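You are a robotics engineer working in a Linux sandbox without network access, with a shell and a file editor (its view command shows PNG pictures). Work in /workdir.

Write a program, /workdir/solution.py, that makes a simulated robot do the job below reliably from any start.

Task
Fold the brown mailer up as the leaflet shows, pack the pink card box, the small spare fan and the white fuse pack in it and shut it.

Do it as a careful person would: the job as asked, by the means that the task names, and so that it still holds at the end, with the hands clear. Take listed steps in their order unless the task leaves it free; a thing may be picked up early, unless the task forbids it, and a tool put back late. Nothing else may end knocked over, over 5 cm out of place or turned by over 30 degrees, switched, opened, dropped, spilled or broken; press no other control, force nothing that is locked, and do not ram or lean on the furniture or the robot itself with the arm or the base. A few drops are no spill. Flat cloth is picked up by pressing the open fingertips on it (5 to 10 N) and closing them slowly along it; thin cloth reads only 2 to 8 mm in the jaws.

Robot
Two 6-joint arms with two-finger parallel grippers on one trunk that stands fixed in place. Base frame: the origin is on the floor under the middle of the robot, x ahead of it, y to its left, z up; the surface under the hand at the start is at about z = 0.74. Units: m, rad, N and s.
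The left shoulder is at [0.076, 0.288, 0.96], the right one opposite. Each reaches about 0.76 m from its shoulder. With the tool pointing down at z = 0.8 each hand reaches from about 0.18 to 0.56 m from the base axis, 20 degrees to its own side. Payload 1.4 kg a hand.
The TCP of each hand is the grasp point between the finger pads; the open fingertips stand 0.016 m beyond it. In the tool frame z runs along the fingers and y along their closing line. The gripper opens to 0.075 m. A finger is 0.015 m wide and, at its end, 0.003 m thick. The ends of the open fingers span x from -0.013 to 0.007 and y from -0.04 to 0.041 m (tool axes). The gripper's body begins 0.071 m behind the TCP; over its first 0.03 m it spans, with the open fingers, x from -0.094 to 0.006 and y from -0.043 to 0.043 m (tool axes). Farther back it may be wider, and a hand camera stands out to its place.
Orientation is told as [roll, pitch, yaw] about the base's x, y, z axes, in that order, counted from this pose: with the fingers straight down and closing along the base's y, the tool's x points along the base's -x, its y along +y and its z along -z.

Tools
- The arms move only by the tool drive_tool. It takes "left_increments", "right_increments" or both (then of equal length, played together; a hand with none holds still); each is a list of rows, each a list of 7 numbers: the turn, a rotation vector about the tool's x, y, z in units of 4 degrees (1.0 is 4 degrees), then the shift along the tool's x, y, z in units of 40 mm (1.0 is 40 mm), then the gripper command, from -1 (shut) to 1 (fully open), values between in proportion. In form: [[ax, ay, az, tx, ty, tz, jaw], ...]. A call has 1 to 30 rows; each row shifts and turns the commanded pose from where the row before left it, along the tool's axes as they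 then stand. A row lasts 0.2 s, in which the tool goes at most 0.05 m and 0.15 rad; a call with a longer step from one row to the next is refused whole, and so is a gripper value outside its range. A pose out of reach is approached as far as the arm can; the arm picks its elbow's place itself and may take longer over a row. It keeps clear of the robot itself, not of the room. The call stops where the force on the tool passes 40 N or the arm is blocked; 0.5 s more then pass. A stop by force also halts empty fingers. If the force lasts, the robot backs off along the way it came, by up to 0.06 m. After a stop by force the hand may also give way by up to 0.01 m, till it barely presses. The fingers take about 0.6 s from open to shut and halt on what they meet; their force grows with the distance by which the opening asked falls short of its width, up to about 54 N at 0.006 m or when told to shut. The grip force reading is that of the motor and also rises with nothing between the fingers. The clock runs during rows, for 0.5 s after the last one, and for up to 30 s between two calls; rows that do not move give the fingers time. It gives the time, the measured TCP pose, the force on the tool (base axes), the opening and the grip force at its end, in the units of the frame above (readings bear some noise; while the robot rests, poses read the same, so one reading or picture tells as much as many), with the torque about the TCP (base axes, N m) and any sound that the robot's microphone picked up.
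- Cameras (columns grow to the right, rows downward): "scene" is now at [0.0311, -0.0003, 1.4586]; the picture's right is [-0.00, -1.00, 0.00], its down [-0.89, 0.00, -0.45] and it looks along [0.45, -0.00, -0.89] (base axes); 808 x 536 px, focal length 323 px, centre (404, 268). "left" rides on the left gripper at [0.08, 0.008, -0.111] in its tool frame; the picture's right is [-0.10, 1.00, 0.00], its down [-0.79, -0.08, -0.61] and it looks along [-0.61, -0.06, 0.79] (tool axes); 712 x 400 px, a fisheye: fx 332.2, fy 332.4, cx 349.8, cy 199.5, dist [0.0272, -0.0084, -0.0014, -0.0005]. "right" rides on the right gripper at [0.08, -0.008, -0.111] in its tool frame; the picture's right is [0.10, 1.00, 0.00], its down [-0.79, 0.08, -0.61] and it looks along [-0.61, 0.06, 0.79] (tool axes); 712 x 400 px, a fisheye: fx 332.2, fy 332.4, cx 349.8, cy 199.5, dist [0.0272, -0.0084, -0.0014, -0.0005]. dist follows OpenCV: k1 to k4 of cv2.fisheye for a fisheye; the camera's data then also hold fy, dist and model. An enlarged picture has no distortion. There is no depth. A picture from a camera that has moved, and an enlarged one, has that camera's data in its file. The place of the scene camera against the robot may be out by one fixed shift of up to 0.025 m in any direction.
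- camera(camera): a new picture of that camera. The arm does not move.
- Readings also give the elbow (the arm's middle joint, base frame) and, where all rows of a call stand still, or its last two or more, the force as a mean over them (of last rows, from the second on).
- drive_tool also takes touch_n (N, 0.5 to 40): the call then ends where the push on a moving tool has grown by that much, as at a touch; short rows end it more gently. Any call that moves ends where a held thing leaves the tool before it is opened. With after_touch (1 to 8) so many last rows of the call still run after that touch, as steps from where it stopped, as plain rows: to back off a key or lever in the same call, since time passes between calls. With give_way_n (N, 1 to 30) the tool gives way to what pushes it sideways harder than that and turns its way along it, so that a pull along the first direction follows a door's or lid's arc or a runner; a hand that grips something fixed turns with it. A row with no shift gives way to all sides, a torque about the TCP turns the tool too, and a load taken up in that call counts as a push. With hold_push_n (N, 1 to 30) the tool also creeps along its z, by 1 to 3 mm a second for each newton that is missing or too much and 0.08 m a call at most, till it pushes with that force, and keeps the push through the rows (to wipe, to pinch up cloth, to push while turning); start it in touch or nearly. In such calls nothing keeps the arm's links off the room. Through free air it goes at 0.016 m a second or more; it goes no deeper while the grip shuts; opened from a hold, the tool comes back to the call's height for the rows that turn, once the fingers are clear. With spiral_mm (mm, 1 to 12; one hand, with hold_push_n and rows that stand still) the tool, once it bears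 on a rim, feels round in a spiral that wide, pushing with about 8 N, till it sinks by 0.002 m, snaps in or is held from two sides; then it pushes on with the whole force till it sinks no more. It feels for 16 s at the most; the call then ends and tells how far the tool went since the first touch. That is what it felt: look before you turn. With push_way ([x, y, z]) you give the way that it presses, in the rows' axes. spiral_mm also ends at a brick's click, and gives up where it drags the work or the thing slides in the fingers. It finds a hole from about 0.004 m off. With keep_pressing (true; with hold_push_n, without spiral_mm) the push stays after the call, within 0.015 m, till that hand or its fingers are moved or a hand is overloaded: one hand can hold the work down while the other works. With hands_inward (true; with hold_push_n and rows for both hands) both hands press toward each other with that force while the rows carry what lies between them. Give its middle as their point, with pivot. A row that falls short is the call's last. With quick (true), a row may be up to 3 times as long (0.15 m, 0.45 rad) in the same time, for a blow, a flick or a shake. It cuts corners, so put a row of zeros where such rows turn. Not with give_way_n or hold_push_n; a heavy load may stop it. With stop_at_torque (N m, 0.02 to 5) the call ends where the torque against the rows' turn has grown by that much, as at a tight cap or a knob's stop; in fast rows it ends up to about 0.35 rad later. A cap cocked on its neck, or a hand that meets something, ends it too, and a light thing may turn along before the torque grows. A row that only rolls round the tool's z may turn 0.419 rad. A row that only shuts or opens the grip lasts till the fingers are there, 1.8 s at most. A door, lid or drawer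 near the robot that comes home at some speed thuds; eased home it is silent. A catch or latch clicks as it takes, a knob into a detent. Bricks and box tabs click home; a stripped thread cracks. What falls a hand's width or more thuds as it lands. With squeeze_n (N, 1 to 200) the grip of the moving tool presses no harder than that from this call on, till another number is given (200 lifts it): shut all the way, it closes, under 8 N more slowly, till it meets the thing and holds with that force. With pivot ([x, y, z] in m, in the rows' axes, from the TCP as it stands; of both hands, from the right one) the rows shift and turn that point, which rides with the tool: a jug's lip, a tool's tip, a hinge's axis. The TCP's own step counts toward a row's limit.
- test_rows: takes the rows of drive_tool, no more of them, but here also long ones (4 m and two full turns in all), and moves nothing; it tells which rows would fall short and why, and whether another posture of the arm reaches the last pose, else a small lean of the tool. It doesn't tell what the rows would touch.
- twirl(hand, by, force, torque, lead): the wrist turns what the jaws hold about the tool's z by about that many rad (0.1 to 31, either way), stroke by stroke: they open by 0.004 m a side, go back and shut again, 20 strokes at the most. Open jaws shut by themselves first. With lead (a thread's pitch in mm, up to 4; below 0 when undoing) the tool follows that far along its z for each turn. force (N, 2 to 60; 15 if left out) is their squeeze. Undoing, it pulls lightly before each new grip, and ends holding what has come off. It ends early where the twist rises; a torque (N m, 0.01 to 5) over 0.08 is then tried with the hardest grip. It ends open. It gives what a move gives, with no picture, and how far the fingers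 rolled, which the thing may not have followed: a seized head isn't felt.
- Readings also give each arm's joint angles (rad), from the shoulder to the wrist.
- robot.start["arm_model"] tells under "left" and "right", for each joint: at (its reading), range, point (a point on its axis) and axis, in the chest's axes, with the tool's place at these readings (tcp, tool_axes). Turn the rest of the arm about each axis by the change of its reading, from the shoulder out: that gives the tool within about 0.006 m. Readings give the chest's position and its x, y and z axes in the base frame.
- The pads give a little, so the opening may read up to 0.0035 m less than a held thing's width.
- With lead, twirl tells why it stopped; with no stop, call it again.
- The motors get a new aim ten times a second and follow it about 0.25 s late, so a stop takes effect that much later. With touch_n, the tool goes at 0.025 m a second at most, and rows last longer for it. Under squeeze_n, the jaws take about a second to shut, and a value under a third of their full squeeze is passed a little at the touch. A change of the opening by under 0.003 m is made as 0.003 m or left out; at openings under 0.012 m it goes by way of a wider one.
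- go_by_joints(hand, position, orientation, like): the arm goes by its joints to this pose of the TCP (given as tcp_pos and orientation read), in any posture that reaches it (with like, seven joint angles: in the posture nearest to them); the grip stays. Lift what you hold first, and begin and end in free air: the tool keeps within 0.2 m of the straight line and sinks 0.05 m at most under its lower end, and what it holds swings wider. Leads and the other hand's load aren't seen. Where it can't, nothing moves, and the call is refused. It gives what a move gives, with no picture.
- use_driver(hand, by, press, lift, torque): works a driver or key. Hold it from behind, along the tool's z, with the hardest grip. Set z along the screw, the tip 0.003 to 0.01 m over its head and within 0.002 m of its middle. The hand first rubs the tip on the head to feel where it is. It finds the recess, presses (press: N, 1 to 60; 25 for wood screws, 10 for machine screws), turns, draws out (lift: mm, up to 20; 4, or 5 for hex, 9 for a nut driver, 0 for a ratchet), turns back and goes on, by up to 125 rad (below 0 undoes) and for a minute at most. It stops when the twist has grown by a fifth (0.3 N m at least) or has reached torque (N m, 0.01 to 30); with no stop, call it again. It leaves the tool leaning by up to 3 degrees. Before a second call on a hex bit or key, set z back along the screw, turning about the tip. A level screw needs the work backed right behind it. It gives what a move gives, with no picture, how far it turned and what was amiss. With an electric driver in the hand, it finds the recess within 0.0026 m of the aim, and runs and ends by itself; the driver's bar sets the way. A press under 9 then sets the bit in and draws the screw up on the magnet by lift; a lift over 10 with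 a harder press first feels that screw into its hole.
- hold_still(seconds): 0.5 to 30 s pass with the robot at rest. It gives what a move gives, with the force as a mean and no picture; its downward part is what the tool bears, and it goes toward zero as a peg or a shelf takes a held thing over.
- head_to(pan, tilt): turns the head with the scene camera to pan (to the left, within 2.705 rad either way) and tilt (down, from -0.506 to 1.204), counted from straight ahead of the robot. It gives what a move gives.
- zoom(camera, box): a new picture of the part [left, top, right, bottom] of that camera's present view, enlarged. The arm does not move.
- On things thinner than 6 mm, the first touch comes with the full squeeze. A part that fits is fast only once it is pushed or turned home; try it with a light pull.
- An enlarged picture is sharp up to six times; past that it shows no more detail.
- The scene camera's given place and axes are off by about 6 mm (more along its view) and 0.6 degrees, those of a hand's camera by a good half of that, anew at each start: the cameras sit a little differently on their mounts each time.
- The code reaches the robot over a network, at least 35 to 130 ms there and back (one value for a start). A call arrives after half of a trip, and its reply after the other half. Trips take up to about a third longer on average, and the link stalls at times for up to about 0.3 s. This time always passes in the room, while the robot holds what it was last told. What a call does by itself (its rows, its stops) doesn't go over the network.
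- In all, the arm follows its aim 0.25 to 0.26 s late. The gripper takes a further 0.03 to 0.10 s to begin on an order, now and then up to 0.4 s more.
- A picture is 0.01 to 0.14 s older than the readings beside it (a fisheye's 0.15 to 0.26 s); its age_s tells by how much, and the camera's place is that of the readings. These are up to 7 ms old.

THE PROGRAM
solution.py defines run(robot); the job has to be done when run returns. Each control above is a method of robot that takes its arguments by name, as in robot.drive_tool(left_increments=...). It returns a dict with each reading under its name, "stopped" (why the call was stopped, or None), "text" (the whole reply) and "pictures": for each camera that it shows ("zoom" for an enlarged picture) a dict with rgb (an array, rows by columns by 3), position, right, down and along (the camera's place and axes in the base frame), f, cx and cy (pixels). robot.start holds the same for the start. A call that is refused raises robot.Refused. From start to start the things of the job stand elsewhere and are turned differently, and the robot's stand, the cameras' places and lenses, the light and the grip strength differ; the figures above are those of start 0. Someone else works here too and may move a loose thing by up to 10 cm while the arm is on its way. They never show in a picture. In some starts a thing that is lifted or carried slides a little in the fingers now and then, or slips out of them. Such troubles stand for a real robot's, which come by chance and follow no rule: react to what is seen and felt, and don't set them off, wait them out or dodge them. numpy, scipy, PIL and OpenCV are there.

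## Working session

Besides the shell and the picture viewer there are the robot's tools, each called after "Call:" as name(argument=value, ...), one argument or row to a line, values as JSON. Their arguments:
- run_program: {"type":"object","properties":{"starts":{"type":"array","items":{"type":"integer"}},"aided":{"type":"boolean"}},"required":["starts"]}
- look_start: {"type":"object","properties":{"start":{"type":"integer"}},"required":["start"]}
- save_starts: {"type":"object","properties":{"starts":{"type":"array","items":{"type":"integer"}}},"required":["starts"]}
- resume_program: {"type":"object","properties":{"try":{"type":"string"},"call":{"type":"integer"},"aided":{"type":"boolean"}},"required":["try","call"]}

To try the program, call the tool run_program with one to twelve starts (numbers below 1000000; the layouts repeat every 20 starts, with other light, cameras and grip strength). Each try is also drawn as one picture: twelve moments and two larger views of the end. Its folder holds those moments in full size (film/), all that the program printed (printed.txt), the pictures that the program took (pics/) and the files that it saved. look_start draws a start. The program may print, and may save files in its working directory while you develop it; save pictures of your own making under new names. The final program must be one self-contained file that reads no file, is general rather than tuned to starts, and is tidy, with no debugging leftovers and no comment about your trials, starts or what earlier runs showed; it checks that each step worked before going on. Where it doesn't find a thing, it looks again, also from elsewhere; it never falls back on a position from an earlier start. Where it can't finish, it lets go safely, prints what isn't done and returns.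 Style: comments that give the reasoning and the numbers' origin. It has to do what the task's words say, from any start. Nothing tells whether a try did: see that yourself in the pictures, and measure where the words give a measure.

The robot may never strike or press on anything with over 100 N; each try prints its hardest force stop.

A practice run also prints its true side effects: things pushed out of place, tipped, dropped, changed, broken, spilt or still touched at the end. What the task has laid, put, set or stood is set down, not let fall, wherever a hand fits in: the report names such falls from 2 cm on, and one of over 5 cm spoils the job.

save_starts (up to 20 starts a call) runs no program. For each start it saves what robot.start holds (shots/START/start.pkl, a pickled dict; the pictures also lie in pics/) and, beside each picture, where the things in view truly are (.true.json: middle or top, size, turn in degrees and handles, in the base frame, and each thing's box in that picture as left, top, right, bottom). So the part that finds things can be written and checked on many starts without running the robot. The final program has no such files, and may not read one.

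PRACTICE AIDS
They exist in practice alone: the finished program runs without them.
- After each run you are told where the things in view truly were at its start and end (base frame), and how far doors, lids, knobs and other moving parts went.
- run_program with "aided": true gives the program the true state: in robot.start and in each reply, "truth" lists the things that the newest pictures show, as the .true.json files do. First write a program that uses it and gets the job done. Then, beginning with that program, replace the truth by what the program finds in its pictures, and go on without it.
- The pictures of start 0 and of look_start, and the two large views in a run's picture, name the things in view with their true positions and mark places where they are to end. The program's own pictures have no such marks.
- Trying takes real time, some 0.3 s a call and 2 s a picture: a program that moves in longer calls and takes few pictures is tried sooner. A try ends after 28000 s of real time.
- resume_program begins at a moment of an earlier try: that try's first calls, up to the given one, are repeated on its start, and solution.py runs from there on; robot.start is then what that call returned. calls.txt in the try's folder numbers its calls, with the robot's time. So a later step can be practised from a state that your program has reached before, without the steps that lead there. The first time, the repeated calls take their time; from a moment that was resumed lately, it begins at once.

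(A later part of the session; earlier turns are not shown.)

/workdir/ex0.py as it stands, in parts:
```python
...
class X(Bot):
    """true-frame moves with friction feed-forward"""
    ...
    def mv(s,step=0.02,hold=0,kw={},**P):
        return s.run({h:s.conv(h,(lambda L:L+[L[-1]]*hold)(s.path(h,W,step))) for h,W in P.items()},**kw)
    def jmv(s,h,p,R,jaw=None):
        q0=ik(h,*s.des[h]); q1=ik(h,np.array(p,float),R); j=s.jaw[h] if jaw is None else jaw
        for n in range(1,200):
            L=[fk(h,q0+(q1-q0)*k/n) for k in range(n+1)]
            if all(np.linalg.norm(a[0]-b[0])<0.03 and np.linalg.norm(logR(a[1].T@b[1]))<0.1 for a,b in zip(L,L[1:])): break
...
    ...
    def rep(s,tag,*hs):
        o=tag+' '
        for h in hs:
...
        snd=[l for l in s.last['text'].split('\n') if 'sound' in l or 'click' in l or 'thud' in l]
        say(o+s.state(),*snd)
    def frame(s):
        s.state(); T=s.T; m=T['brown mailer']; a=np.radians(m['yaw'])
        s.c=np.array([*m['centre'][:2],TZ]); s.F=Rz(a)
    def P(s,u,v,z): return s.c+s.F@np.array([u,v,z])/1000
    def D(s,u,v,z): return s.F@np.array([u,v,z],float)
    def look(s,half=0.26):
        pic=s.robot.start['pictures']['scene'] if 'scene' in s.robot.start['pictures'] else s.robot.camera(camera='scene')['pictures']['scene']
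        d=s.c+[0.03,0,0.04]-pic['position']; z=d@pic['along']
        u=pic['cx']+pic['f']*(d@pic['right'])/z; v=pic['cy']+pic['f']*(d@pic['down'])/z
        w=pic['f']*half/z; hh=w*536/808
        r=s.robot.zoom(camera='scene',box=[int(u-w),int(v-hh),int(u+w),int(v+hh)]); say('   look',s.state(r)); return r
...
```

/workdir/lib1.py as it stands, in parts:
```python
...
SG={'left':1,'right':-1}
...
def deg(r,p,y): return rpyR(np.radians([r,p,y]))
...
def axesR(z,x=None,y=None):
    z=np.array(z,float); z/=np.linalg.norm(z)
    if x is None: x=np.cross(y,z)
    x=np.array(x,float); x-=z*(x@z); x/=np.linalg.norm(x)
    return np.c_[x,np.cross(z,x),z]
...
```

View /workdir/pics/a.png

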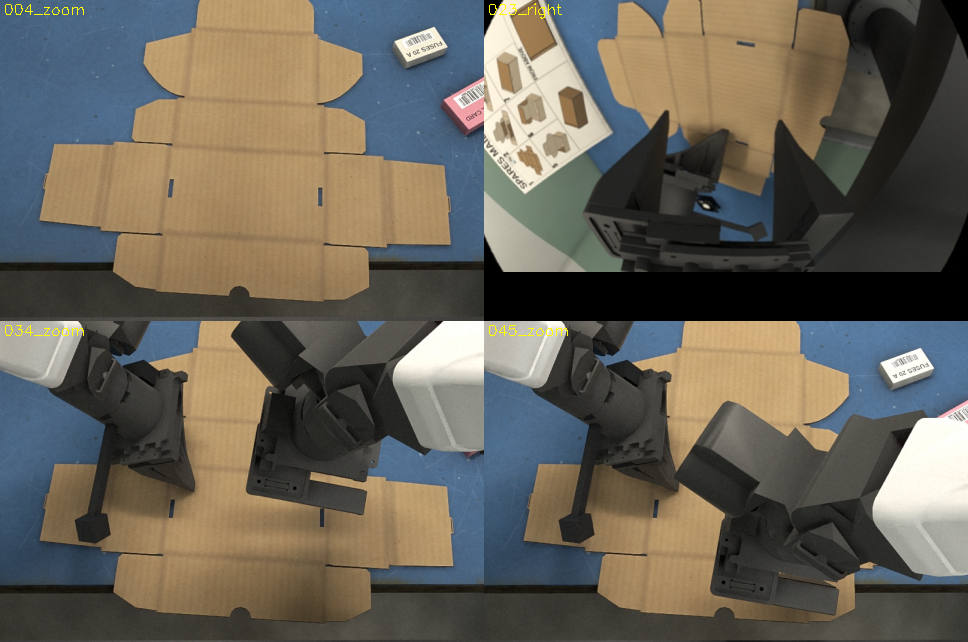

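```bash
cd /workdir && ls && cat lib1.py && cat calfix.py && cat ex0.py && cat exp.py && cat mk.sh last.sh
```

```text
cal.pkl
calfix.py
ex0.py
exp.py
grip.py
last.sh
lib0.py
lib1.py
mk.sh
pics
rect.py
runs
shots
solution.py
start0
t1.py
t2.py
t3.py
t4.py
t5.py
t6.py
t7.py
t8.py
vis0.py
import numpy as np, cv2, pickle
from scipy.spatial.transform import Rotation as Rot
np.set_printoptions(precision=4, suppress=True, linewidth=200)
R0 = np.diag([-1.0, 1.0, -1.0])
SG={'left':1,'right':-1}
def rv(v): return cv2.Rodrigues(np.asarray(v,float))[0]
def logR(R): return Rot.from_matrix(R).as_rotvec()
def rpyR(o): return Rot.from_euler('xyz', o).as_matrix() @ R0
def Rrpy(R): return Rot.from_matrix(R @ R0).as_euler('xyz')
def deg(r,p,y): return rpyR(np.radians([r,p,y]))
def Rx(a): c,s=np.cos(a),np.sin(a); return np.array([[1,0,0],[0,c,-s],[0,s,c]])
def Ry(a): c,s=np.cos(a),np.sin(a); return np.array([[c,0,s],[0,1,0],[-s,0,c]])
def Rz(a): c,s=np.cos(a),np.sin(a); return np.array([[c,-s,0],[s,c,0],[0,0,1]])
RT=np.array([[0,0,1.],[0,1,0],[-1,0,0]])
LIM=np.array([[-2.5831,3.0194],[-1.5359,2.0595],[0.0349,3.0543],[-1.5359,1.5359],[0.0349,3.1067],[-2.0595,2.0595]])
WT=np.array([0.044,0,0.1663])
def chain(h,q):
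    sg=SG[h]; B=Rz(-sg*q[0]); p1=np.array([0.06,0.3*sg,0.96]); p2=p1+B@[0.02,0,0]
    A2=B@Ry(q[1]); p3=p2+A2@[0,0,0.264]; A3=A2@Ry(q[2]-np.pi/2); p4=p3+A3@[0.245,0,0.06]
    A4=A3@Ry(q[3]); w=p4+A4@[0.074,0,0]; A5=A4@Rz(sg*(q[4]-np.pi/2)); R=A5@Rx(-sg*q[5])@RT
    return w+R@WT,R,np.array([p1,p2,p3,p4,w,w]),np.array([[0,0,-sg],B[:,1],B[:,1],B[:,1],sg*A4[:,2],-sg*A5[:,0]])
def fk(h,q): return chain(h,q)[:2]
def ik(h,p,R):
    sg=SG[h]; w=np.asarray(p)-R@WT-[0.06,0.3*sg,0.96]; az=np.arctan2(w[1],w[0]); M=Rz(-az)@R@RT.T
    phi=np.arctan2(-M[2,0],M[0,0]); b=np.arcsin(np.clip(M[1,0],-1,1))
    if phi<-np.pi/2: phi+=2*np.pi
    N=(Ry(phi)@Rz(b)).T@M; c=np.arctan2(N[2,1],N[1,1])
    r=np.hypot(w[0],w[1])-0.02-0.074*np.cos(phi); z=w[2]+0.074*np.sin(phi)
    l1,l2=0.264,np.hypot(0.245,0.06); d=(r*r+z*z-l1*l1-l2*l2)/(2*l1*l2); e=np.arccos(np.clip(d,-1,1))
    q2=np.arctan2(r,z)-np.arctan2(l2*np.sin(e),l1+l2*np.cos(e)); q3=e+np.arctan2(0.06,0.245)
    if d>1: q3=-d
    return np.array([-sg*az,q2,q3,phi-q2-q3+np.pi/2,np.pi/2+sg*b,-sg*c])
def margin(q): return min((q-LIM[:,0]).min(),(LIM[:,1]-q).min())
def axesR(z,x=None,y=None):
    z=np.array(z,float); z/=np.linalg.norm(z)
    if x is None: x=np.cross(y,z)
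    x=np.array(x,float); x-=z*(x@z); x/=np.linalg.norm(x)
    return np.c_[x,np.cross(z,x),z]
LOG=[]
def say(*a):
    with open('log.txt','a') as f: print(*a,file=f)
class Bot:
    def __init__(s, robot):
        s.robot=robot; s.last=robot.start; s.cmd={}; s.jaw={}; s.log=[]
        for h in SG:
            s.cmd[h]=s.pose(h); s.jaw[h]=min(1,s.last[h+'_opening']/0.075*2-1)
    def pose(s,h): return np.array(s.last[h+'_tcp_pos']), rpyR(s.last[h+'_orientation'])
    def q(s,h): return ik(h,*s.pose(h))
    def rows(s,h,path):
        p,R=s.cmd[h]; out=[]
        for (p1,R1,j) in path:
            out.append([*(np.degrees(logR(R.T@R1))/4),*(R.T@(p1-p)/0.04),float(j)]); p,R=p1,R1
        return [[float(x) for x in r] for r in out]
    def run(s,paths,**kw):
        n=max(len(p) for p in paths.values())
        paths={h:p+[p[-1]]*(n-len(p)) for h,p in paths.items()}
        for h,p in paths.items():
            m=min(margin(ik(h,*e[:2])) for e in p)
            if m<0.01: raise RuntimeError(f'out of reach {h} {m} {p[-1][0]} {ik(h,*p[-1][:2])}')
        for i in range(0,n,30):
            a={h+'_increments':s.rows(h,p[i:i+30]) for h,p in paths.items()}
            s.last=s.robot.drive_tool(**a,**kw)
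            for h,p in paths.items():
                e=p[i:i+30][-1]; s.cmd[h]=(e[0],e[1]); s.jaw[h]=e[2]
            s.log.append((dict(s.cmd),s.last))
            odd=[l for l in s.last['text'].split('\n') if not l.startswith(('time:','left_','right_','chest ','head pan','left joints allow','right joints allow'))]
            if odd: say('NOTE',*odd)
            if s.last['stopped']:
                say('STOPPED',s.last['stopped']); break
        return s.last
    def line(s,h,p=None,R=None,jaw=None,step=0.03,turn=0.12,frm=None,n=None):
        p0,Ra=frm or s.cmd[h]
        p=p0 if p is None else np.array(p,float); R=Ra if R is None else R
        w=logR(Ra.T@R)
        n=n or int(max(1,np.ceil(np.linalg.norm(p-p0)/step),np.ceil(np.linalg.norm(w)/turn)))
        j=s.jaw[h] if jaw is None else jaw
        return [(p0+(p-p0)*k/n,Ra@rv(w*k/n),j) for k in range(1,n+1)]
    def jline(s,h,p,R,jaw=None):
        q0=ik(h,*s.cmd[h]); q1=ik(h,np.array(p,float),R); j=s.jaw[h] if jaw is None else jaw
        for n in range(1,200):
            L=[fk(h,q0+(q1-q0)*k/n) for k in range(n+1)]
            if all(np.linalg.norm(a[0]-b[0])<0.04 and np.linalg.norm(logR(a[1].T@b[1]))<0.14 for a,b in zip(L,L[1:])): break
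        return [(a,b,j) for a,b in L[1:]]
    def go(s,h,p=None,R=None,jaw=None,step=0.03,hold=0,**kw):
        L=s.line(h,p,R,jaw,step); return s.run({h:L+[L[-1]]*hold},**kw)
    def jgo(s,h,p,R,jaw=None,hold=0,**kw):
        L=s.jline(h,p,R,jaw); return s.run({h:L+[L[-1]]*hold},**kw)
    def show(s,h,tag=''):
        p,R=s.pose(h); pc,Rc=s.cmd[h]
        say(tag,h[0],'t',s.last['time'],'p',p,'err mm',np.round((p-pc)*1000,1),'deg',np.round(np.degrees(logR(R@Rc.T)),1),'F',s.last[h+'_force'],'op',s.last[h+'_opening'])
CAL={(0, 'left'): [-0.0159, 0.0305, -0.0231, 0.0392, 0.0149, 0.0199, 0.002, -0.0002, -0.0019, 0.002, -0.0089, -0.0004, 0.0, -0.0057, 0.0039, 0.0147, -0.0047, -0.0043], (0, 'right'): [0.0013, -0.0486, 0.0361, -0.0502, -0.0191, 0.0235, 0.0057, -0.0011, -0.003, -0.001, 0.0018, 0.0008, 0.0, 0.0134, 0.007, 0.0094, 0.0126, -0.0005], (7, 'left'): [-0.0088, 0.0205, -0.0264, 0.0299, 0.01, 0.0248, 0.0007, -0.0024, -0.0028, -0.0063, -0.0002, 0.0002, -0.0, -0.0017, 0.0052, 0.015, -0.002, 0.0002], (7, 'right'): [-0.0079, -0.0208, 0.0133, -0.0206, -0.0213, -0.0009, -0.0041, 0.0048, -0.0042, 0.0056, 0.0014, -0.0015, -0.0, 0.0062, 0.007, 0.0062, 0.0027, 0.0003]}
def grav(h,q):
    p,R,P,A=chain(h,q)
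    pts=[((P[1]+P[2])/2,1.4,1),((P[2]+P[3])/2,1.0,2),((P[3]+P[4])/2,0.45,3),(P[4]+R@[0,0,0.01],0.4,4),(P[4]+R@[0.008,0,0.085],0.75,5)]
    return np.array([sum(np.cross(c-P[j],[0,0,-9.81*m])@A[j] for c,m,k in pts if k>=j) for j in range(6)])

def qerr(h,q): x=np.array(CAL[START,h]); return x[:6]+x[12:18]*grav(h,q)/np.array([1,6,5,1.5,0.5,0.1])
def true2read(h,p,R): q=ik(h,np.array(p,float),R); return fk(h,q-qerr(h,q))
def read2true(h,p,R): q=ik(h,p,R); return fk(h,q+qerr(h,q))
TZ=0.74
LAG=np.array([5,15,10,10,9,8])*1e-3
KJ=np.array([80,80,80,10,10,10.])
class X(Bot):
    """true-frame moves with friction feed-forward"""
    def __init__(s,robot):
        super().__init__(robot); s.des={h:read2true(h,*s.pose(h)) for h in SG}; s.lag={h:ik(h,*s.cmd[h])-s.q(h) for h in SG}
        s.F_={h:np.zeros(3) for h in SG}; s.off={h:np.array([0,0,0.016]) for h in SG}; s.qp={h:ik(h,*s.des[h]) for h in SG}
    def true(s,h): return read2true(h,*s.pose(h))
    def conv(s,h,L):
        out=[]; qp=s.qp[h]
        for p,R,j,F in L:
            q=ik(h,p,R); _,_,P,A=chain(h,q); dq=np.cross(A,p+R@s.off[h]-P)@F/KJ
            s.lag[h]=np.clip(s.lag[h]+2.0*(q+dq-qp),-LAG,LAG); qp=q+dq
            a=fk(h,q-qerr(h,q)+s.lag[h]+dq); out.append((a[0],a[1],j))
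        s.F_[h]=L[-1][3]; s.qp[h]=qp
        s.des[h]=L[-1][:2]; return out
    def path(s,h,W,step=0.02,turn=0.09):
        """W: list of dict(p=tip place,R,jaw,F,n)"""
        L=[]; p0,Ra=s.des[h]; j=s.jaw[h]; F0=s.F_[h]; off=s.off[h]; p0=p0+Ra@off
        for w in W:
            j=w.get('jaw',j); p=w.get('p',p0); R=w.get('R',Ra); F=np.array(w.get('F',F0),float); a=logR(Ra.T@R)
            n=w.get('n') or int(max(1,np.ceil(np.linalg.norm(p-p0)/w.get('step',step)),np.ceil(np.linalg.norm(a)/turn),np.ceil(np.linalg.norm(F-F0)/2.5)))
            for k in range(1,n+1):
                Rk=Ra@rv(a*k/n); L.append((p0+(p-p0)*k/n-Rk@off,Rk,j,F0+(F-F0)*k/n))
            p0,Ra,F0=p,R,F
        return L
    def tipuv(s,h):
        p,R=s.true(h); return np.round((p+R@s.off[h]-s.c)@s.F*1000,1)
    def mv(s,step=0.02,hold=0,kw={},**P):
        return s.run({h:s.conv(h,(lambda L:L+[L[-1]]*hold)(s.path(h,W,step))) for h,W in P.items()},**kw)
    def jmv(s,h,p,R,jaw=None):
        q0=ik(h,*s.des[h]); q1=ik(h,np.array(p,float),R); j=s.jaw[h] if jaw is None else jaw
        for n in range(1,200):
            L=[fk(h,q0+(q1-q0)*k/n) for k in range(n+1)]
            if all(np.linalg.norm(a[0]-b[0])<0.03 and np.linalg.norm(logR(a[1].T@b[1]))<0.1 for a,b in zip(L,L[1:])): break
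        s.run({h:s.conv(h,[(a,b,j,np.zeros(3)) for a,b in L[1:]])})
    def state(s,r=None):
        r=r or s.last; T={t['name'].replace('brown mailer ',''):t for t in r.get('truth',[])}
        s.T=getattr(s,'T',{}); s.T.update(T)
        m=T.get('brown mailer')
        o=(f"M{m['centre']},{m['yaw']},{m['tilt']} " if m else ''); o,s.mo=('' if o==getattr(s,'mo','') else o),o
        return o+' '.join(''.join(w[0] for w in n.split())+('r' if n=='lid' else '')+'='+str(round(t['now'])) for n,t in sorted(T.items()) if 'now' in t and abs(t['now'])>0.5)
    def rep(s,tag,*hs):
        o=tag+' '
        for h in hs:
            o+=f"{h[0]}{s.tipuv(h).tolist()} F{np.round(-np.array(s.last[h+'_force'])@s.F).astype(int).tolist()} "
        snd=[l for l in s.last['text'].split('\n') if 'sound' in l or 'click' in l or 'thud' in l]
        say(o+s.state(),*snd)
    def frame(s):
        s.state(); T=s.T; m=T['brown mailer']; a=np.radians(m['yaw'])
        s.c=np.array([*m['centre'][:2],TZ]); s.F=Rz(a)
    def P(s,u,v,z): return s.c+s.F@np.array([u,v,z])/1000
    def D(s,u,v,z): return s.F@np.array([u,v,z],float)
    def look(s,half=0.26):
        pic=s.robot.start['pictures']['scene'] if 'scene' in s.robot.start['pictures'] else s.robot.camera(camera='scene')['pictures']['scene']
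        d=s.c+[0.03,0,0.04]-pic['position']; z=d@pic['along']
        u=pic['cx']+pic['f']*(d@pic['right'])/z; v=pic['cy']+pic['f']*(d@pic['down'])/z
        w=pic['f']*half/z; hh=w*536/808
        r=s.robot.zoom(camera='scene',box=[int(u-w),int(v-hh),int(u+w),int(v+hh)]); say('   look',s.state(r)); return r
def tip(p,R,off=(0,0,0.016)): return np.array(p)-R@np.array(off)
START=0
def run(robot):
    b=X(robot); b.frame(); P,D=b.P,b.D
    for h,sg in SG.items(): b.jmv(h,[0.25,sg*0.42,0.95],deg(0,0,0))
    b.look(); b.frame()
    RL=axesR(D(0.6,0.1,-1),y=D(-1,0,0))
    b.mv(left=[dict(p=P(-40,25,60),R=RL,jaw=-1),dict(p=P(-40,25,10)),dict(p=P(-40,25,1),step=0.003),dict(F=D(0,0,-4)),dict(p=P(-40,55,1),step=0.004)]); b.rep('slide','left')
    b.mv(left=[dict(F=D(0,0,0)),dict(p=P(-40,55,20))]); b.frame()
    b.mv(left=[dict(p=P(-60,30,10)),dict(p=P(-60,30,1),step=0.003),dict(F=D(0,0,-15))]); b.rep('hold','left')
    a=np.radians(20); RR=axesR(D(-0.15,np.sin(a),-np.cos(a)),x=D(1,0,0)); b.off['right']=np.array([0,0.039*np.sign(RR[:,1]@D(0,-1,0)),0.016])
    def to(v,z,F=(0,0,0),step=0.005,u=60): b.mv(right=[dict(p=P(u,v,z),R=RR,jaw=1,F=D(*F))],step=step); b.rep(f'{v},{z},{F}','right')
    to(-122,50,step=0.03); to(-122,-10); to(-111,-10,(0,4,0),step=0.002)
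    for a in (5,10,15,20,30,40,50):
        t=np.radians(a); to(round(-48-62.5*np.cos(t)),round(-10+62.5*np.sin(t)),(0,round(4*np.cos(t)),round(2-3*np.sin(t))),0.003)
    robot.camera(camera='right')
    for v,z in ((-75,35),(-57,35),(-40,35),(-25,30),(-15,20)):
        to(v,z,(0,1,0))
        if v==-25: b.look()
        to(-105,25,step=0.01)
    for i in range(3):
        b.last=robot.hold_still(seconds=10); b.rep('wait')
    b.look()
cat lib1.py calfix.py ex0.py exp.py > solution.py
# usage: sh last.sh [ncols] [scale]  -> prints log of newest run, montage of its pics in pics/a.png
d=$(ls -dt runs/*/ | head -1); echo $d; cat $d/log.txt
python3 - "$d" ${1:-3} ${2:-0.6} <<'P'
import sys,glob,cv2,numpy as np
f=[x for x in sorted(glob.glob(sys.argv[1]+'pics/*.png')) if '/000_' not in x][-16:]
n=int(sys.argv[2]); s=float(sys.argv[3]); W,H=int(808*s),int(536*s); ims=[]
for x in f:
    a=cv2.imread(x); k=W/a.shape[1]; a=cv2.resize(a,None,fx=k,fy=k,interpolation=cv2.INTER_AREA); o=np.zeros((H,W,3),'u1'); o[:min(H,a.shape[0]),:min(W,a.shape[1])]=a[:H,:W]
    cv2.putText(o,x.split('/')[-1][:-4],(3,14),0,0.5,(0,255,255)); ims.append(o)
if ims:
    while len(ims)%n: ims.append(ims[0]*0)
    cv2.imwrite('pics/a.png',np.vstack([np.hstack(ims[i:i+n]) for i in range(0,len(ims),n)]))
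P
```

View /workdir/start0/pics/000_scene.png

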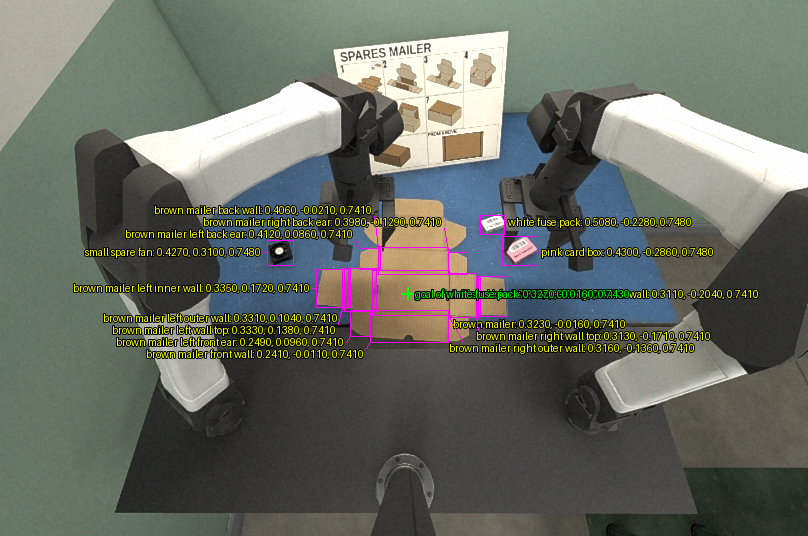

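```bash
cd /workdir && cat > exp.py <<'E'
START=7
def run(robot):
    b=X(robot); b.frame(); P,D=b.P,b.D
    for h,sg in SG.items(): b.jmv(h,[0.25,sg*0.42,0.95],deg(0,0,0))
    b.look(); b.frame()
    RL=axesR(D(0.5,0.2,-1),y=D(-1,0,0))
    b.mv(left=[dict(p=P(0,0,60),R=RL,jaw=-1),dict(p=P(0,0,10)),dict(p=P(0,0,2),step=0.003),dict(F=D(0,0,-4))]); b.rep('press','left')
    for k in range(1,10):
        b.mv(left=[dict(p=P(0,-10*k,2),F=D(0,-3,-4),step=0.004)]); b.rep('slide','left')
    b.mv(left=[dict(F=D(0,0,0)),dict(p=P(0,-90,30))]); b.rep('up','left')
    b.look()
E
sh mk.sh
```

```text
(no output)
```

Call:
run_program(
  starts=[7],
  aided=true,
)

```text
start 7: the program ran to its end; ended at 23 s after 16 calls; force stops 0; side effects: none; picture: runs/014_start7/film.png
truly, at the start (base frame, m): brown mailer middle [0.471, -0.017, 0.741], turned -84.0 degrees; pink card box middle [0.396, -0.326, 0.748], turned 34.0 degrees; brown mailer inside top [0.475, -0.017, 0.743], turned -84.0 degrees; small spare fan middle [0.555, 0.193, 0.748], turned 56.0 degrees; white fuse pack middle [0.508, -0.331, 0.748], turned 91.0 degrees; brown mailer right front ear middle [0.401, -0.132, 0.741], turned to -0.0 degrees (shut 90.0, open 0.0); brown mailer right inner wall middle [0.49, -0.205, 0.741], turned to -0.0 degrees (shut 90.0, open 0.0); brown mailer right wall top middle [0.487, -0.171, 0.741], turned to -0.0 degrees (shut 90.0, open 0.0); brown mailer right outer wall middle [0.483, -0.136, 0.741], turned to -0.0 degrees (shut 90.0, open 0.0); brown mailer front wall middle [0.389, -0.026, 0.741], turned to 0.0 degrees (shut 90.0, open 0.0); brown mailer right back ear middle [0.563, -0.116, 0.741], turned to 0.0 degrees (shut 90.0, open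 0.0); brown mailer left inner wall middle [0.451, 0.171, 0.741], turned to -0.0 degrees (shut 90.0, open 0.0); brown mailer left front ear middle [0.379, 0.082, 0.741], turned to -0.0 degrees (shut 90.0, open 0.0); brown mailer back wall middle [0.554, -0.008, 0.741], turned to -0.0 degrees (shut 90.0, open 0.0); brown mailer left wall top middle [0.455, 0.137, 0.741], turned to -0.0 degrees (shut 90.0, open 0.0); brown mailer right lid wing middle [0.645, -0.1, 0.741], turned to 0.0 degrees (shut 90.0, open 0.0)
truly, at the end (base frame, m): brown mailer middle [0.458, -0.018, 0.742], turned -84.0 degrees; pink card box middle [0.396, -0.326, 0.748], turned 34.0 degrees; brown mailer inside top [0.462, -0.018, 0.743], turned -84.0 degrees; small spare fan middle [0.555, 0.193, 0.748], turned 56.0 degrees; white fuse pack middle [0.508, -0.331, 0.748], turned 91.0 degrees; brown mailer front wall middle [0.375, -0.027, 0.742], turned to 0.0 degrees (shut 90.0, open 0.0); brown mailer left front ear middle [0.365, 0.08, 0.742], turned to 0.0 degrees (shut 90.0, open 0.0); brown mailer right front ear middle [0.388, -0.133, 0.742], turned to 0.1 degrees (shut 90.0, open 0.0); brown mailer left outer wall middle [0.445, 0.101, 0.742], turned to 0.0 degrees (shut 90.0, open 0.0); brown mailer right outer wall middle [0.47, -0.137, 0.742], turned to 0.0 degrees (shut 90.0, open 0.0); brown mailer back wall middle [0.54, -0.009, 0.742], turned to -0.0 degrees (shut 90.0, open 0.0); brown mailer left wall top middle [0.441, 0.136, 0.742], turned to -0.0 degrees (shut 90.0, open 0.0); brown mailer left back ear middle [0.527, 0.098, 0.742], turned to 0.0 degrees (shut 90.0, open 0.0); brown mailer right wall top middle [0.474, -0.172, 0.742], turned to 0.0 degrees (shut 90.0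, open 0.0); brown mailer left inner wall middle [0.438, 0.17, 0.742], turned to -0.0 degrees (shut 90.0, open 0.0); brown mailer right back ear middle [0.55, -0.116, 0.742], turned to 0.0 degrees (shut 90.0, open 0.0)
truly, parts that move: brown mailer right front ear turns from 90 (shut) to 0 (open) degrees: -0 at the start, -0 to 0.1 on the way, 0.1 at the end; brown mailer right inner wall turns from 90 (shut) to 0 (open) degrees: -0 at the start, -0 to -0 on the way, -0 at the end; brown mailer right wall top turns from 90 (shut) to 0 (open) degrees: -0 at the start, -0 to -0 on the way, 0 at the end; brown mailer right outer wall turns from 90 (shut) to 0 (open) degrees: -0 at the start, -0 to 0.1 on the way, 0 at the end; brown mailer front wall turns from 90 (shut) to 0 (open) degrees: 0 at the start, 0 to 0.1 on the way, 0 at the end; brown mailer right back ear turns from 90 (shut) to 0 (open) degrees: 0 at the start, 0 to 0 on the way, 0 at the end; brown mailer left inner wall turns from 90 (shut) to 0 (open) degrees: -0 at the start, -0 to -0 on the way, -0 at the end; brown mailer left front ear turns from 90 (shut) to 0 (open) degrees: -0 at the start, -0 to -0 on the way, 0 at the end
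```

```bash
cd /workdir && sh last.sh 2 0.7
```

```text
runs/014_start7/
   look 
press l[-1.0, -4.0, 1.7] F[0, -1, -8] 
slide l[-0.3, -12.9, 3.4] F[0, -5, -3] M[0.47, -0.017, 0.741],-84.0,0 
slide l[0.3, -17.4, 3.5] F[-1, -4, -3] 
slide l[0.3, -26.3, 3.1] F[-1, -6, -4] M[0.469, -0.017, 0.741],-84.0,0 
slide l[0.4, -35.6, 3.9] F[0, -4, -3] M[0.468, -0.017, 0.741],-84.0,0 
slide l[0.5, -45.8, 3.8] F[0, -5, -4] M[0.467, -0.017, 0.741],-84.0,0 
slide l[0.2, -55.5, 3.6] F[0, -5, -4] M[0.466, -0.017, 0.742],-84.0,0 
slide l[-0.4, -65.5, 3.9] F[-1, -6, -4] M[0.461, -0.018, 0.742],-84.0,0 
slide l[-0.4, -75.8, 4.1] F[-2, -5, -2] M[0.459, -0.018, 0.742],-84.0,0 
slide l[-0.0, -85.2, 4.4] F[-1, -6, -3] M[0.458, -0.018, 0.741],-84.0,0 
up l[-5.0, -86.7, 28.7] F[0, 0, 2] M[0.458, -0.018, 0.742],-84.0,0 
   look 
```

```bash
cd /workdir && cat > exp.py <<'E'
START=7
def run(robot):
    b=X(robot); b.frame(); P,D=b.P,b.D
    for h,sg in SG.items(): b.jmv(h,[0.25,sg*0.42,0.95],deg(0,0,0))
    b.look(); b.frame()
    RL=axesR(D(0,0.35,-1),y=D(-1,0,0))
    b.mv(**{h:[dict(p=P(-sg*170,62,60),R=RL,jaw=-1),dict(p=P(-sg*170,62,10)),dict(p=P(-sg*170,62,0),step=0.003)] for h,sg in SG.items()}); b.rep('down','left','right')
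    for k in range(1,6):
        b.mv(**{h:[dict(p=P(-sg*170,62-24*k,0),step=0.006)] for h,sg in SG.items()}); b.rep('push','left','right')
    b.mv(**{h:[dict(p=P(-sg*170,-50,60))] for h,sg in SG.items()}); b.rep('up','left','right')
    b.look(); b.frame()
    RL=axesR(D(0.6,0.1,-1),y=D(-1,0,0))
    b.mv(left=[dict(p=P(-60,30,60),R=RL),dict(p=P(-60,30,10)),dict(p=P(-60,30,2),step=0.003),dict(F=D(0,0,-12))]); b.rep('hold','left')
    a=np.radians(15); RR=axesR(D(-0.15,np.sin(a),-np.cos(a)),x=D(-1,0,0)); b.off['right']=np.array([0,0.039*np.sign(RR[:,1]@D(0,-1,0)),0.016])
    def to(v,z,F=(0,0,0),step=0.005,u=50): b.mv(right=[dict(p=P(u,v,z),R=RR,jaw=1,F=D(*F))],step=step); b.rep(f'{v},{z},{F}','right')
    to(-125,50,step=0.03); to(-125,-10); to(-111,-10,(0,4,0),step=0.002)
    for a in (5,10,15,20,30,40,50):
        t=np.radians(a); to(round(-48-62.5*np.cos(t)),round(-10+62.5*np.sin(t)),(0,round(4*np.cos(t)),round(2-3*np.sin(t))),0.003)
    robot.camera(camera='right')
    for v,z in ((-75,35),(-57,35),(-40,35),(-25,30),(-15,20)):
        to(v,z,(0,1,0))
        if v==-25: b.look()
        to(-105,25,step=0.01)
    for i in range(3):
        b.last=robot.hold_still(seconds=10); b.rep('wait')
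    b.look()
E
sh mk.sh
```

```text
(no output)
```

Call:
run_program(
  starts=[7],
  aided=true,
)

```text
start 7: the program crashed; ended at 23 s after 12 calls; force stops 0; side effects: spares box is still touched; picture: runs/015_start7/film.png
truly, at the start (base frame, m): brown mailer middle [0.471, -0.017, 0.741], turned -84.0 degrees; pink card box middle [0.396, -0.326, 0.748], turned 34.0 degrees; brown mailer inside top [0.475, -0.017, 0.743], turned -84.0 degrees; small spare fan middle [0.555, 0.193, 0.748], turned 56.0 degrees; white fuse pack middle [0.508, -0.331, 0.748], turned 91.0 degrees; brown mailer right front ear middle [0.401, -0.132, 0.741], turned to -0.0 degrees (shut 90.0, open 0.0); brown mailer right inner wall middle [0.49, -0.205, 0.741], turned to -0.0 degrees (shut 90.0, open 0.0); brown mailer right wall top middle [0.487, -0.171, 0.741], turned to -0.0 degrees (shut 90.0, open 0.0); brown mailer right outer wall middle [0.483, -0.136, 0.741], turned to -0.0 degrees (shut 90.0, open 0.0); brown mailer front wall middle [0.389, -0.026, 0.741], turned to 0.0 degrees (shut 90.0, open 0.0); brown mailer right back ear middle [0.563, -0.116, 0.741], turned to 0.0 degrees (shut 90.0, open 0.0); brown mailer left inner wall middle [0.451, 0.171, 0.741], turned to -0.0 degrees (shut 90.0, open 0.0); brown mailer left front ear middle [0.379, 0.082, 0.741], turned to -0.0 degrees (shut 90.0, open 0.0); brown mailer back wall middle [0.554, -0.008, 0.741], turned to -0.0 degrees (shut 90.0, open 0.0); brown mailer left wall top middle [0.455, 0.137, 0.741], turned to -0.0 degrees (shut 90.0, open 0.0); brown mailer right lid wing middle [0.645, -0.1, 0.741], turned to 0.0 degrees (shut 90.0, open 0.0)
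truly, at the end (base frame, m): brown mailer middle [0.367, -0.028, 0.741], turned -84.0 degrees; pink card box middle [0.396, -0.326, 0.748], turned 34.0 degrees; brown mailer inside top [0.371, -0.028, 0.743], turned -84.0 degrees; small spare fan middle [0.555, 0.193, 0.748], turned 56.0 degrees; white fuse pack middle [0.508, -0.331, 0.748], turned 91.0 degrees; brown mailer left outer wall middle [0.354, 0.091, 0.742], turned to 0.0 degrees (shut 90.0, open 0.0); brown mailer left back ear middle [0.437, 0.087, 0.742], turned to 0.0 degrees (shut 90.0, open 0.0); brown mailer right wall top middle [0.383, -0.182, 0.742], turned to -0.1 degrees (shut 90.0, open 0.0); brown mailer left wall top middle [0.35, 0.126, 0.742], turned to -0.2 degrees (shut 90.0, open 0.0); brown mailer right inner wall middle [0.387, -0.216, 0.742], turned to 0.1 degrees (shut 90.0, open 0.0); brown mailer back wall middle [0.45, -0.019, 0.741], turned to 0.0 degrees (shut 90.0, open 0.0); brown mailer right back ear middle [0.46, -0.127, 0.742], turned to 0.0 degrees (shut 90.0, open 0.0); brown mailer right outer wall middle [0.38, -0.148, 0.742], turned to 0.0 degrees (shut 90.0, open 0.0); brown mailer left front ear middle [0.274, 0.07, 0.741], turned to 0.0 degrees (shut 90.0, open 0.0); brown mailer left inner wall middle [0.347, 0.159, 0.742], turned to 0.2 degrees (shut 90.0, open 0.0); brown mailer front wall middle [0.285, -0.037, 0.742], turned to -0.0 degrees (shut 90.0, open 0.0)
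truly, parts that move: brown mailer right front ear turns from 90 (shut) to 0 (open) degrees: -0 at the start, -0 to -0 on the way, -0 at the end; brown mailer right inner wall turns from 90 (shut) to 0 (open) degrees: -0 at the start, -0 to 0.1 on the way, 0.1 at the end; brown mailer right wall top turns from 90 (shut) to 0 (open) degrees: -0 at the start, -0.1 to -0 on the way, -0.1 at the end; brown mailer right outer wall turns from 90 (shut) to 0 (open) degrees: -0 at the start, -0 to -0 on the way, 0 at the end; brown mailer front wall turns from 90 (shut) to 0 (open) degrees: 0 at the start, 0 to 0 on the way, -0 at the end; brown mailer right back ear turns from 90 (shut) to 0 (open) degrees: 0 at the start, 0 to 0 on the way, 0 at the end; brown mailer left inner wall turns from 90 (shut) to 0 (open) degrees: -0 at the start, -0 to 0.2 on the way, 0.2 at the end; brown mailer left front ear turns from 90 (shut) to 0 (open) degrees: -0 at the start, -0 to -0 on the way, 0 at the end
Traceback (most recent call last):
  File "solution.py", line 176, in run
    to(-125,50,step=0.03); to(-125,-10); to(-111,-10,(0,4,0),step=0.002)
    ~~^^^^^^^^^^^^^^^^^^^
  File "solution.py", line 175, in to
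    def to(v,z,F=(0,0,0),step=0.005,u=50): b.mv(right=[dict(p=P(u,v,z),R=RR,jaw=1,F=D(*F))],step=step); b.rep(f'{v},{z},{F}','right')
                                           ~~~~^^^^^^^^^^^^^^^^^^^^^^^^^^^^^^^^^^^^^^^^^^^^^^^^^^^^^^^
  File "solution.py", line 130, in mv
    return s.run({h:s.conv(h,(lambda L:L+[L[-1]]*hold)(s.path(h,W,step))) for h,W in P.items()},**kw)
           ~~~~~^^^^^^^^^^^^^^^^^^^^^^^^^^^^^^^^^^^^^^^^^^^^^^^^^^^^^^^^^^^^^^^^^^^^^^^^^^^^^^^^^^^^^
  File "solution.py", line 59, in run
    if m<0.01: raise RuntimeError(f'out of reach {h} {m} {p[-1][0]} {ik(h,*p[-1][:2])}')
               ^^^^^^^^^^^^^^^^^^^^^^^^^^^^^^^^^^^^^^^^^^^^^^^^^^^^^^^^^^^^^^^^^^^^^^^^^
RuntimeError: out of reach right -0.029796202814411643 [ 0.2832 -0.089   0.8159] [0.647  0.0755 2.5487 0.2174 1.5972 2.0893]
```

```bash
cd /workdir && sh last.sh 2 0.7
```

```text
runs/015_start7/
   look 
down l[-170.0, 60.5, 0.1] F[1, -1, 0] r[170.2, 62.0, 0.5] F[-1, 0, -3] 
push l[-168.8, 43.5, 2.5] F[-1, -4, 2] r[169.9, 48.2, 2.6] F[-1, -1, -1] M[0.463, -0.019, 0.742],-83.0,0 
push l[-168.1, 19.9, 2.8] F[0, -2, 0] r[170.0, 24.2, 3.4] F[0, -4, 1] M[0.439, -0.021, 0.742],-83.0,0 
push l[-168.4, -4.2, 2.8] F[-2, -6, 0] r[170.3, 0.5, 3.4] F[0, -4, 0] M[0.416, -0.024, 0.742],-83.0,0 
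push l[-168.1, -26.6, 3.2] F[-1, -3, -2] r[169.7, -24.7, 3.5] F[-1, -5, 1] M[0.392, -0.026, 0.741],-84.0,0 
push l[-167.7, -50.2, 3.1] F[0, -3, 1] r[169.2, -48.7, 3.6] F[0, -3, 1] M[0.368, -0.028, 0.742],-84.0,0 
up l[-171.7, -50.3, 59.4] F[-1, 0, 2] r[171.7, -49.3, 58.5] F[0, 1, 2] M[0.367, -0.028, 0.742],-84.0,0 
   look 
hold l[-62.1, 26.3, -0.6] F[1, 1, -15] M[0.367, -0.028, 0.741],-84.0,0 
```

```bash
cd /workdir && sed -i 's/x=D(-1,0,0)); b.off/x=D(1,0,0)); b.off/' exp.py && sh mk.sh
```

```text
(no output)
```

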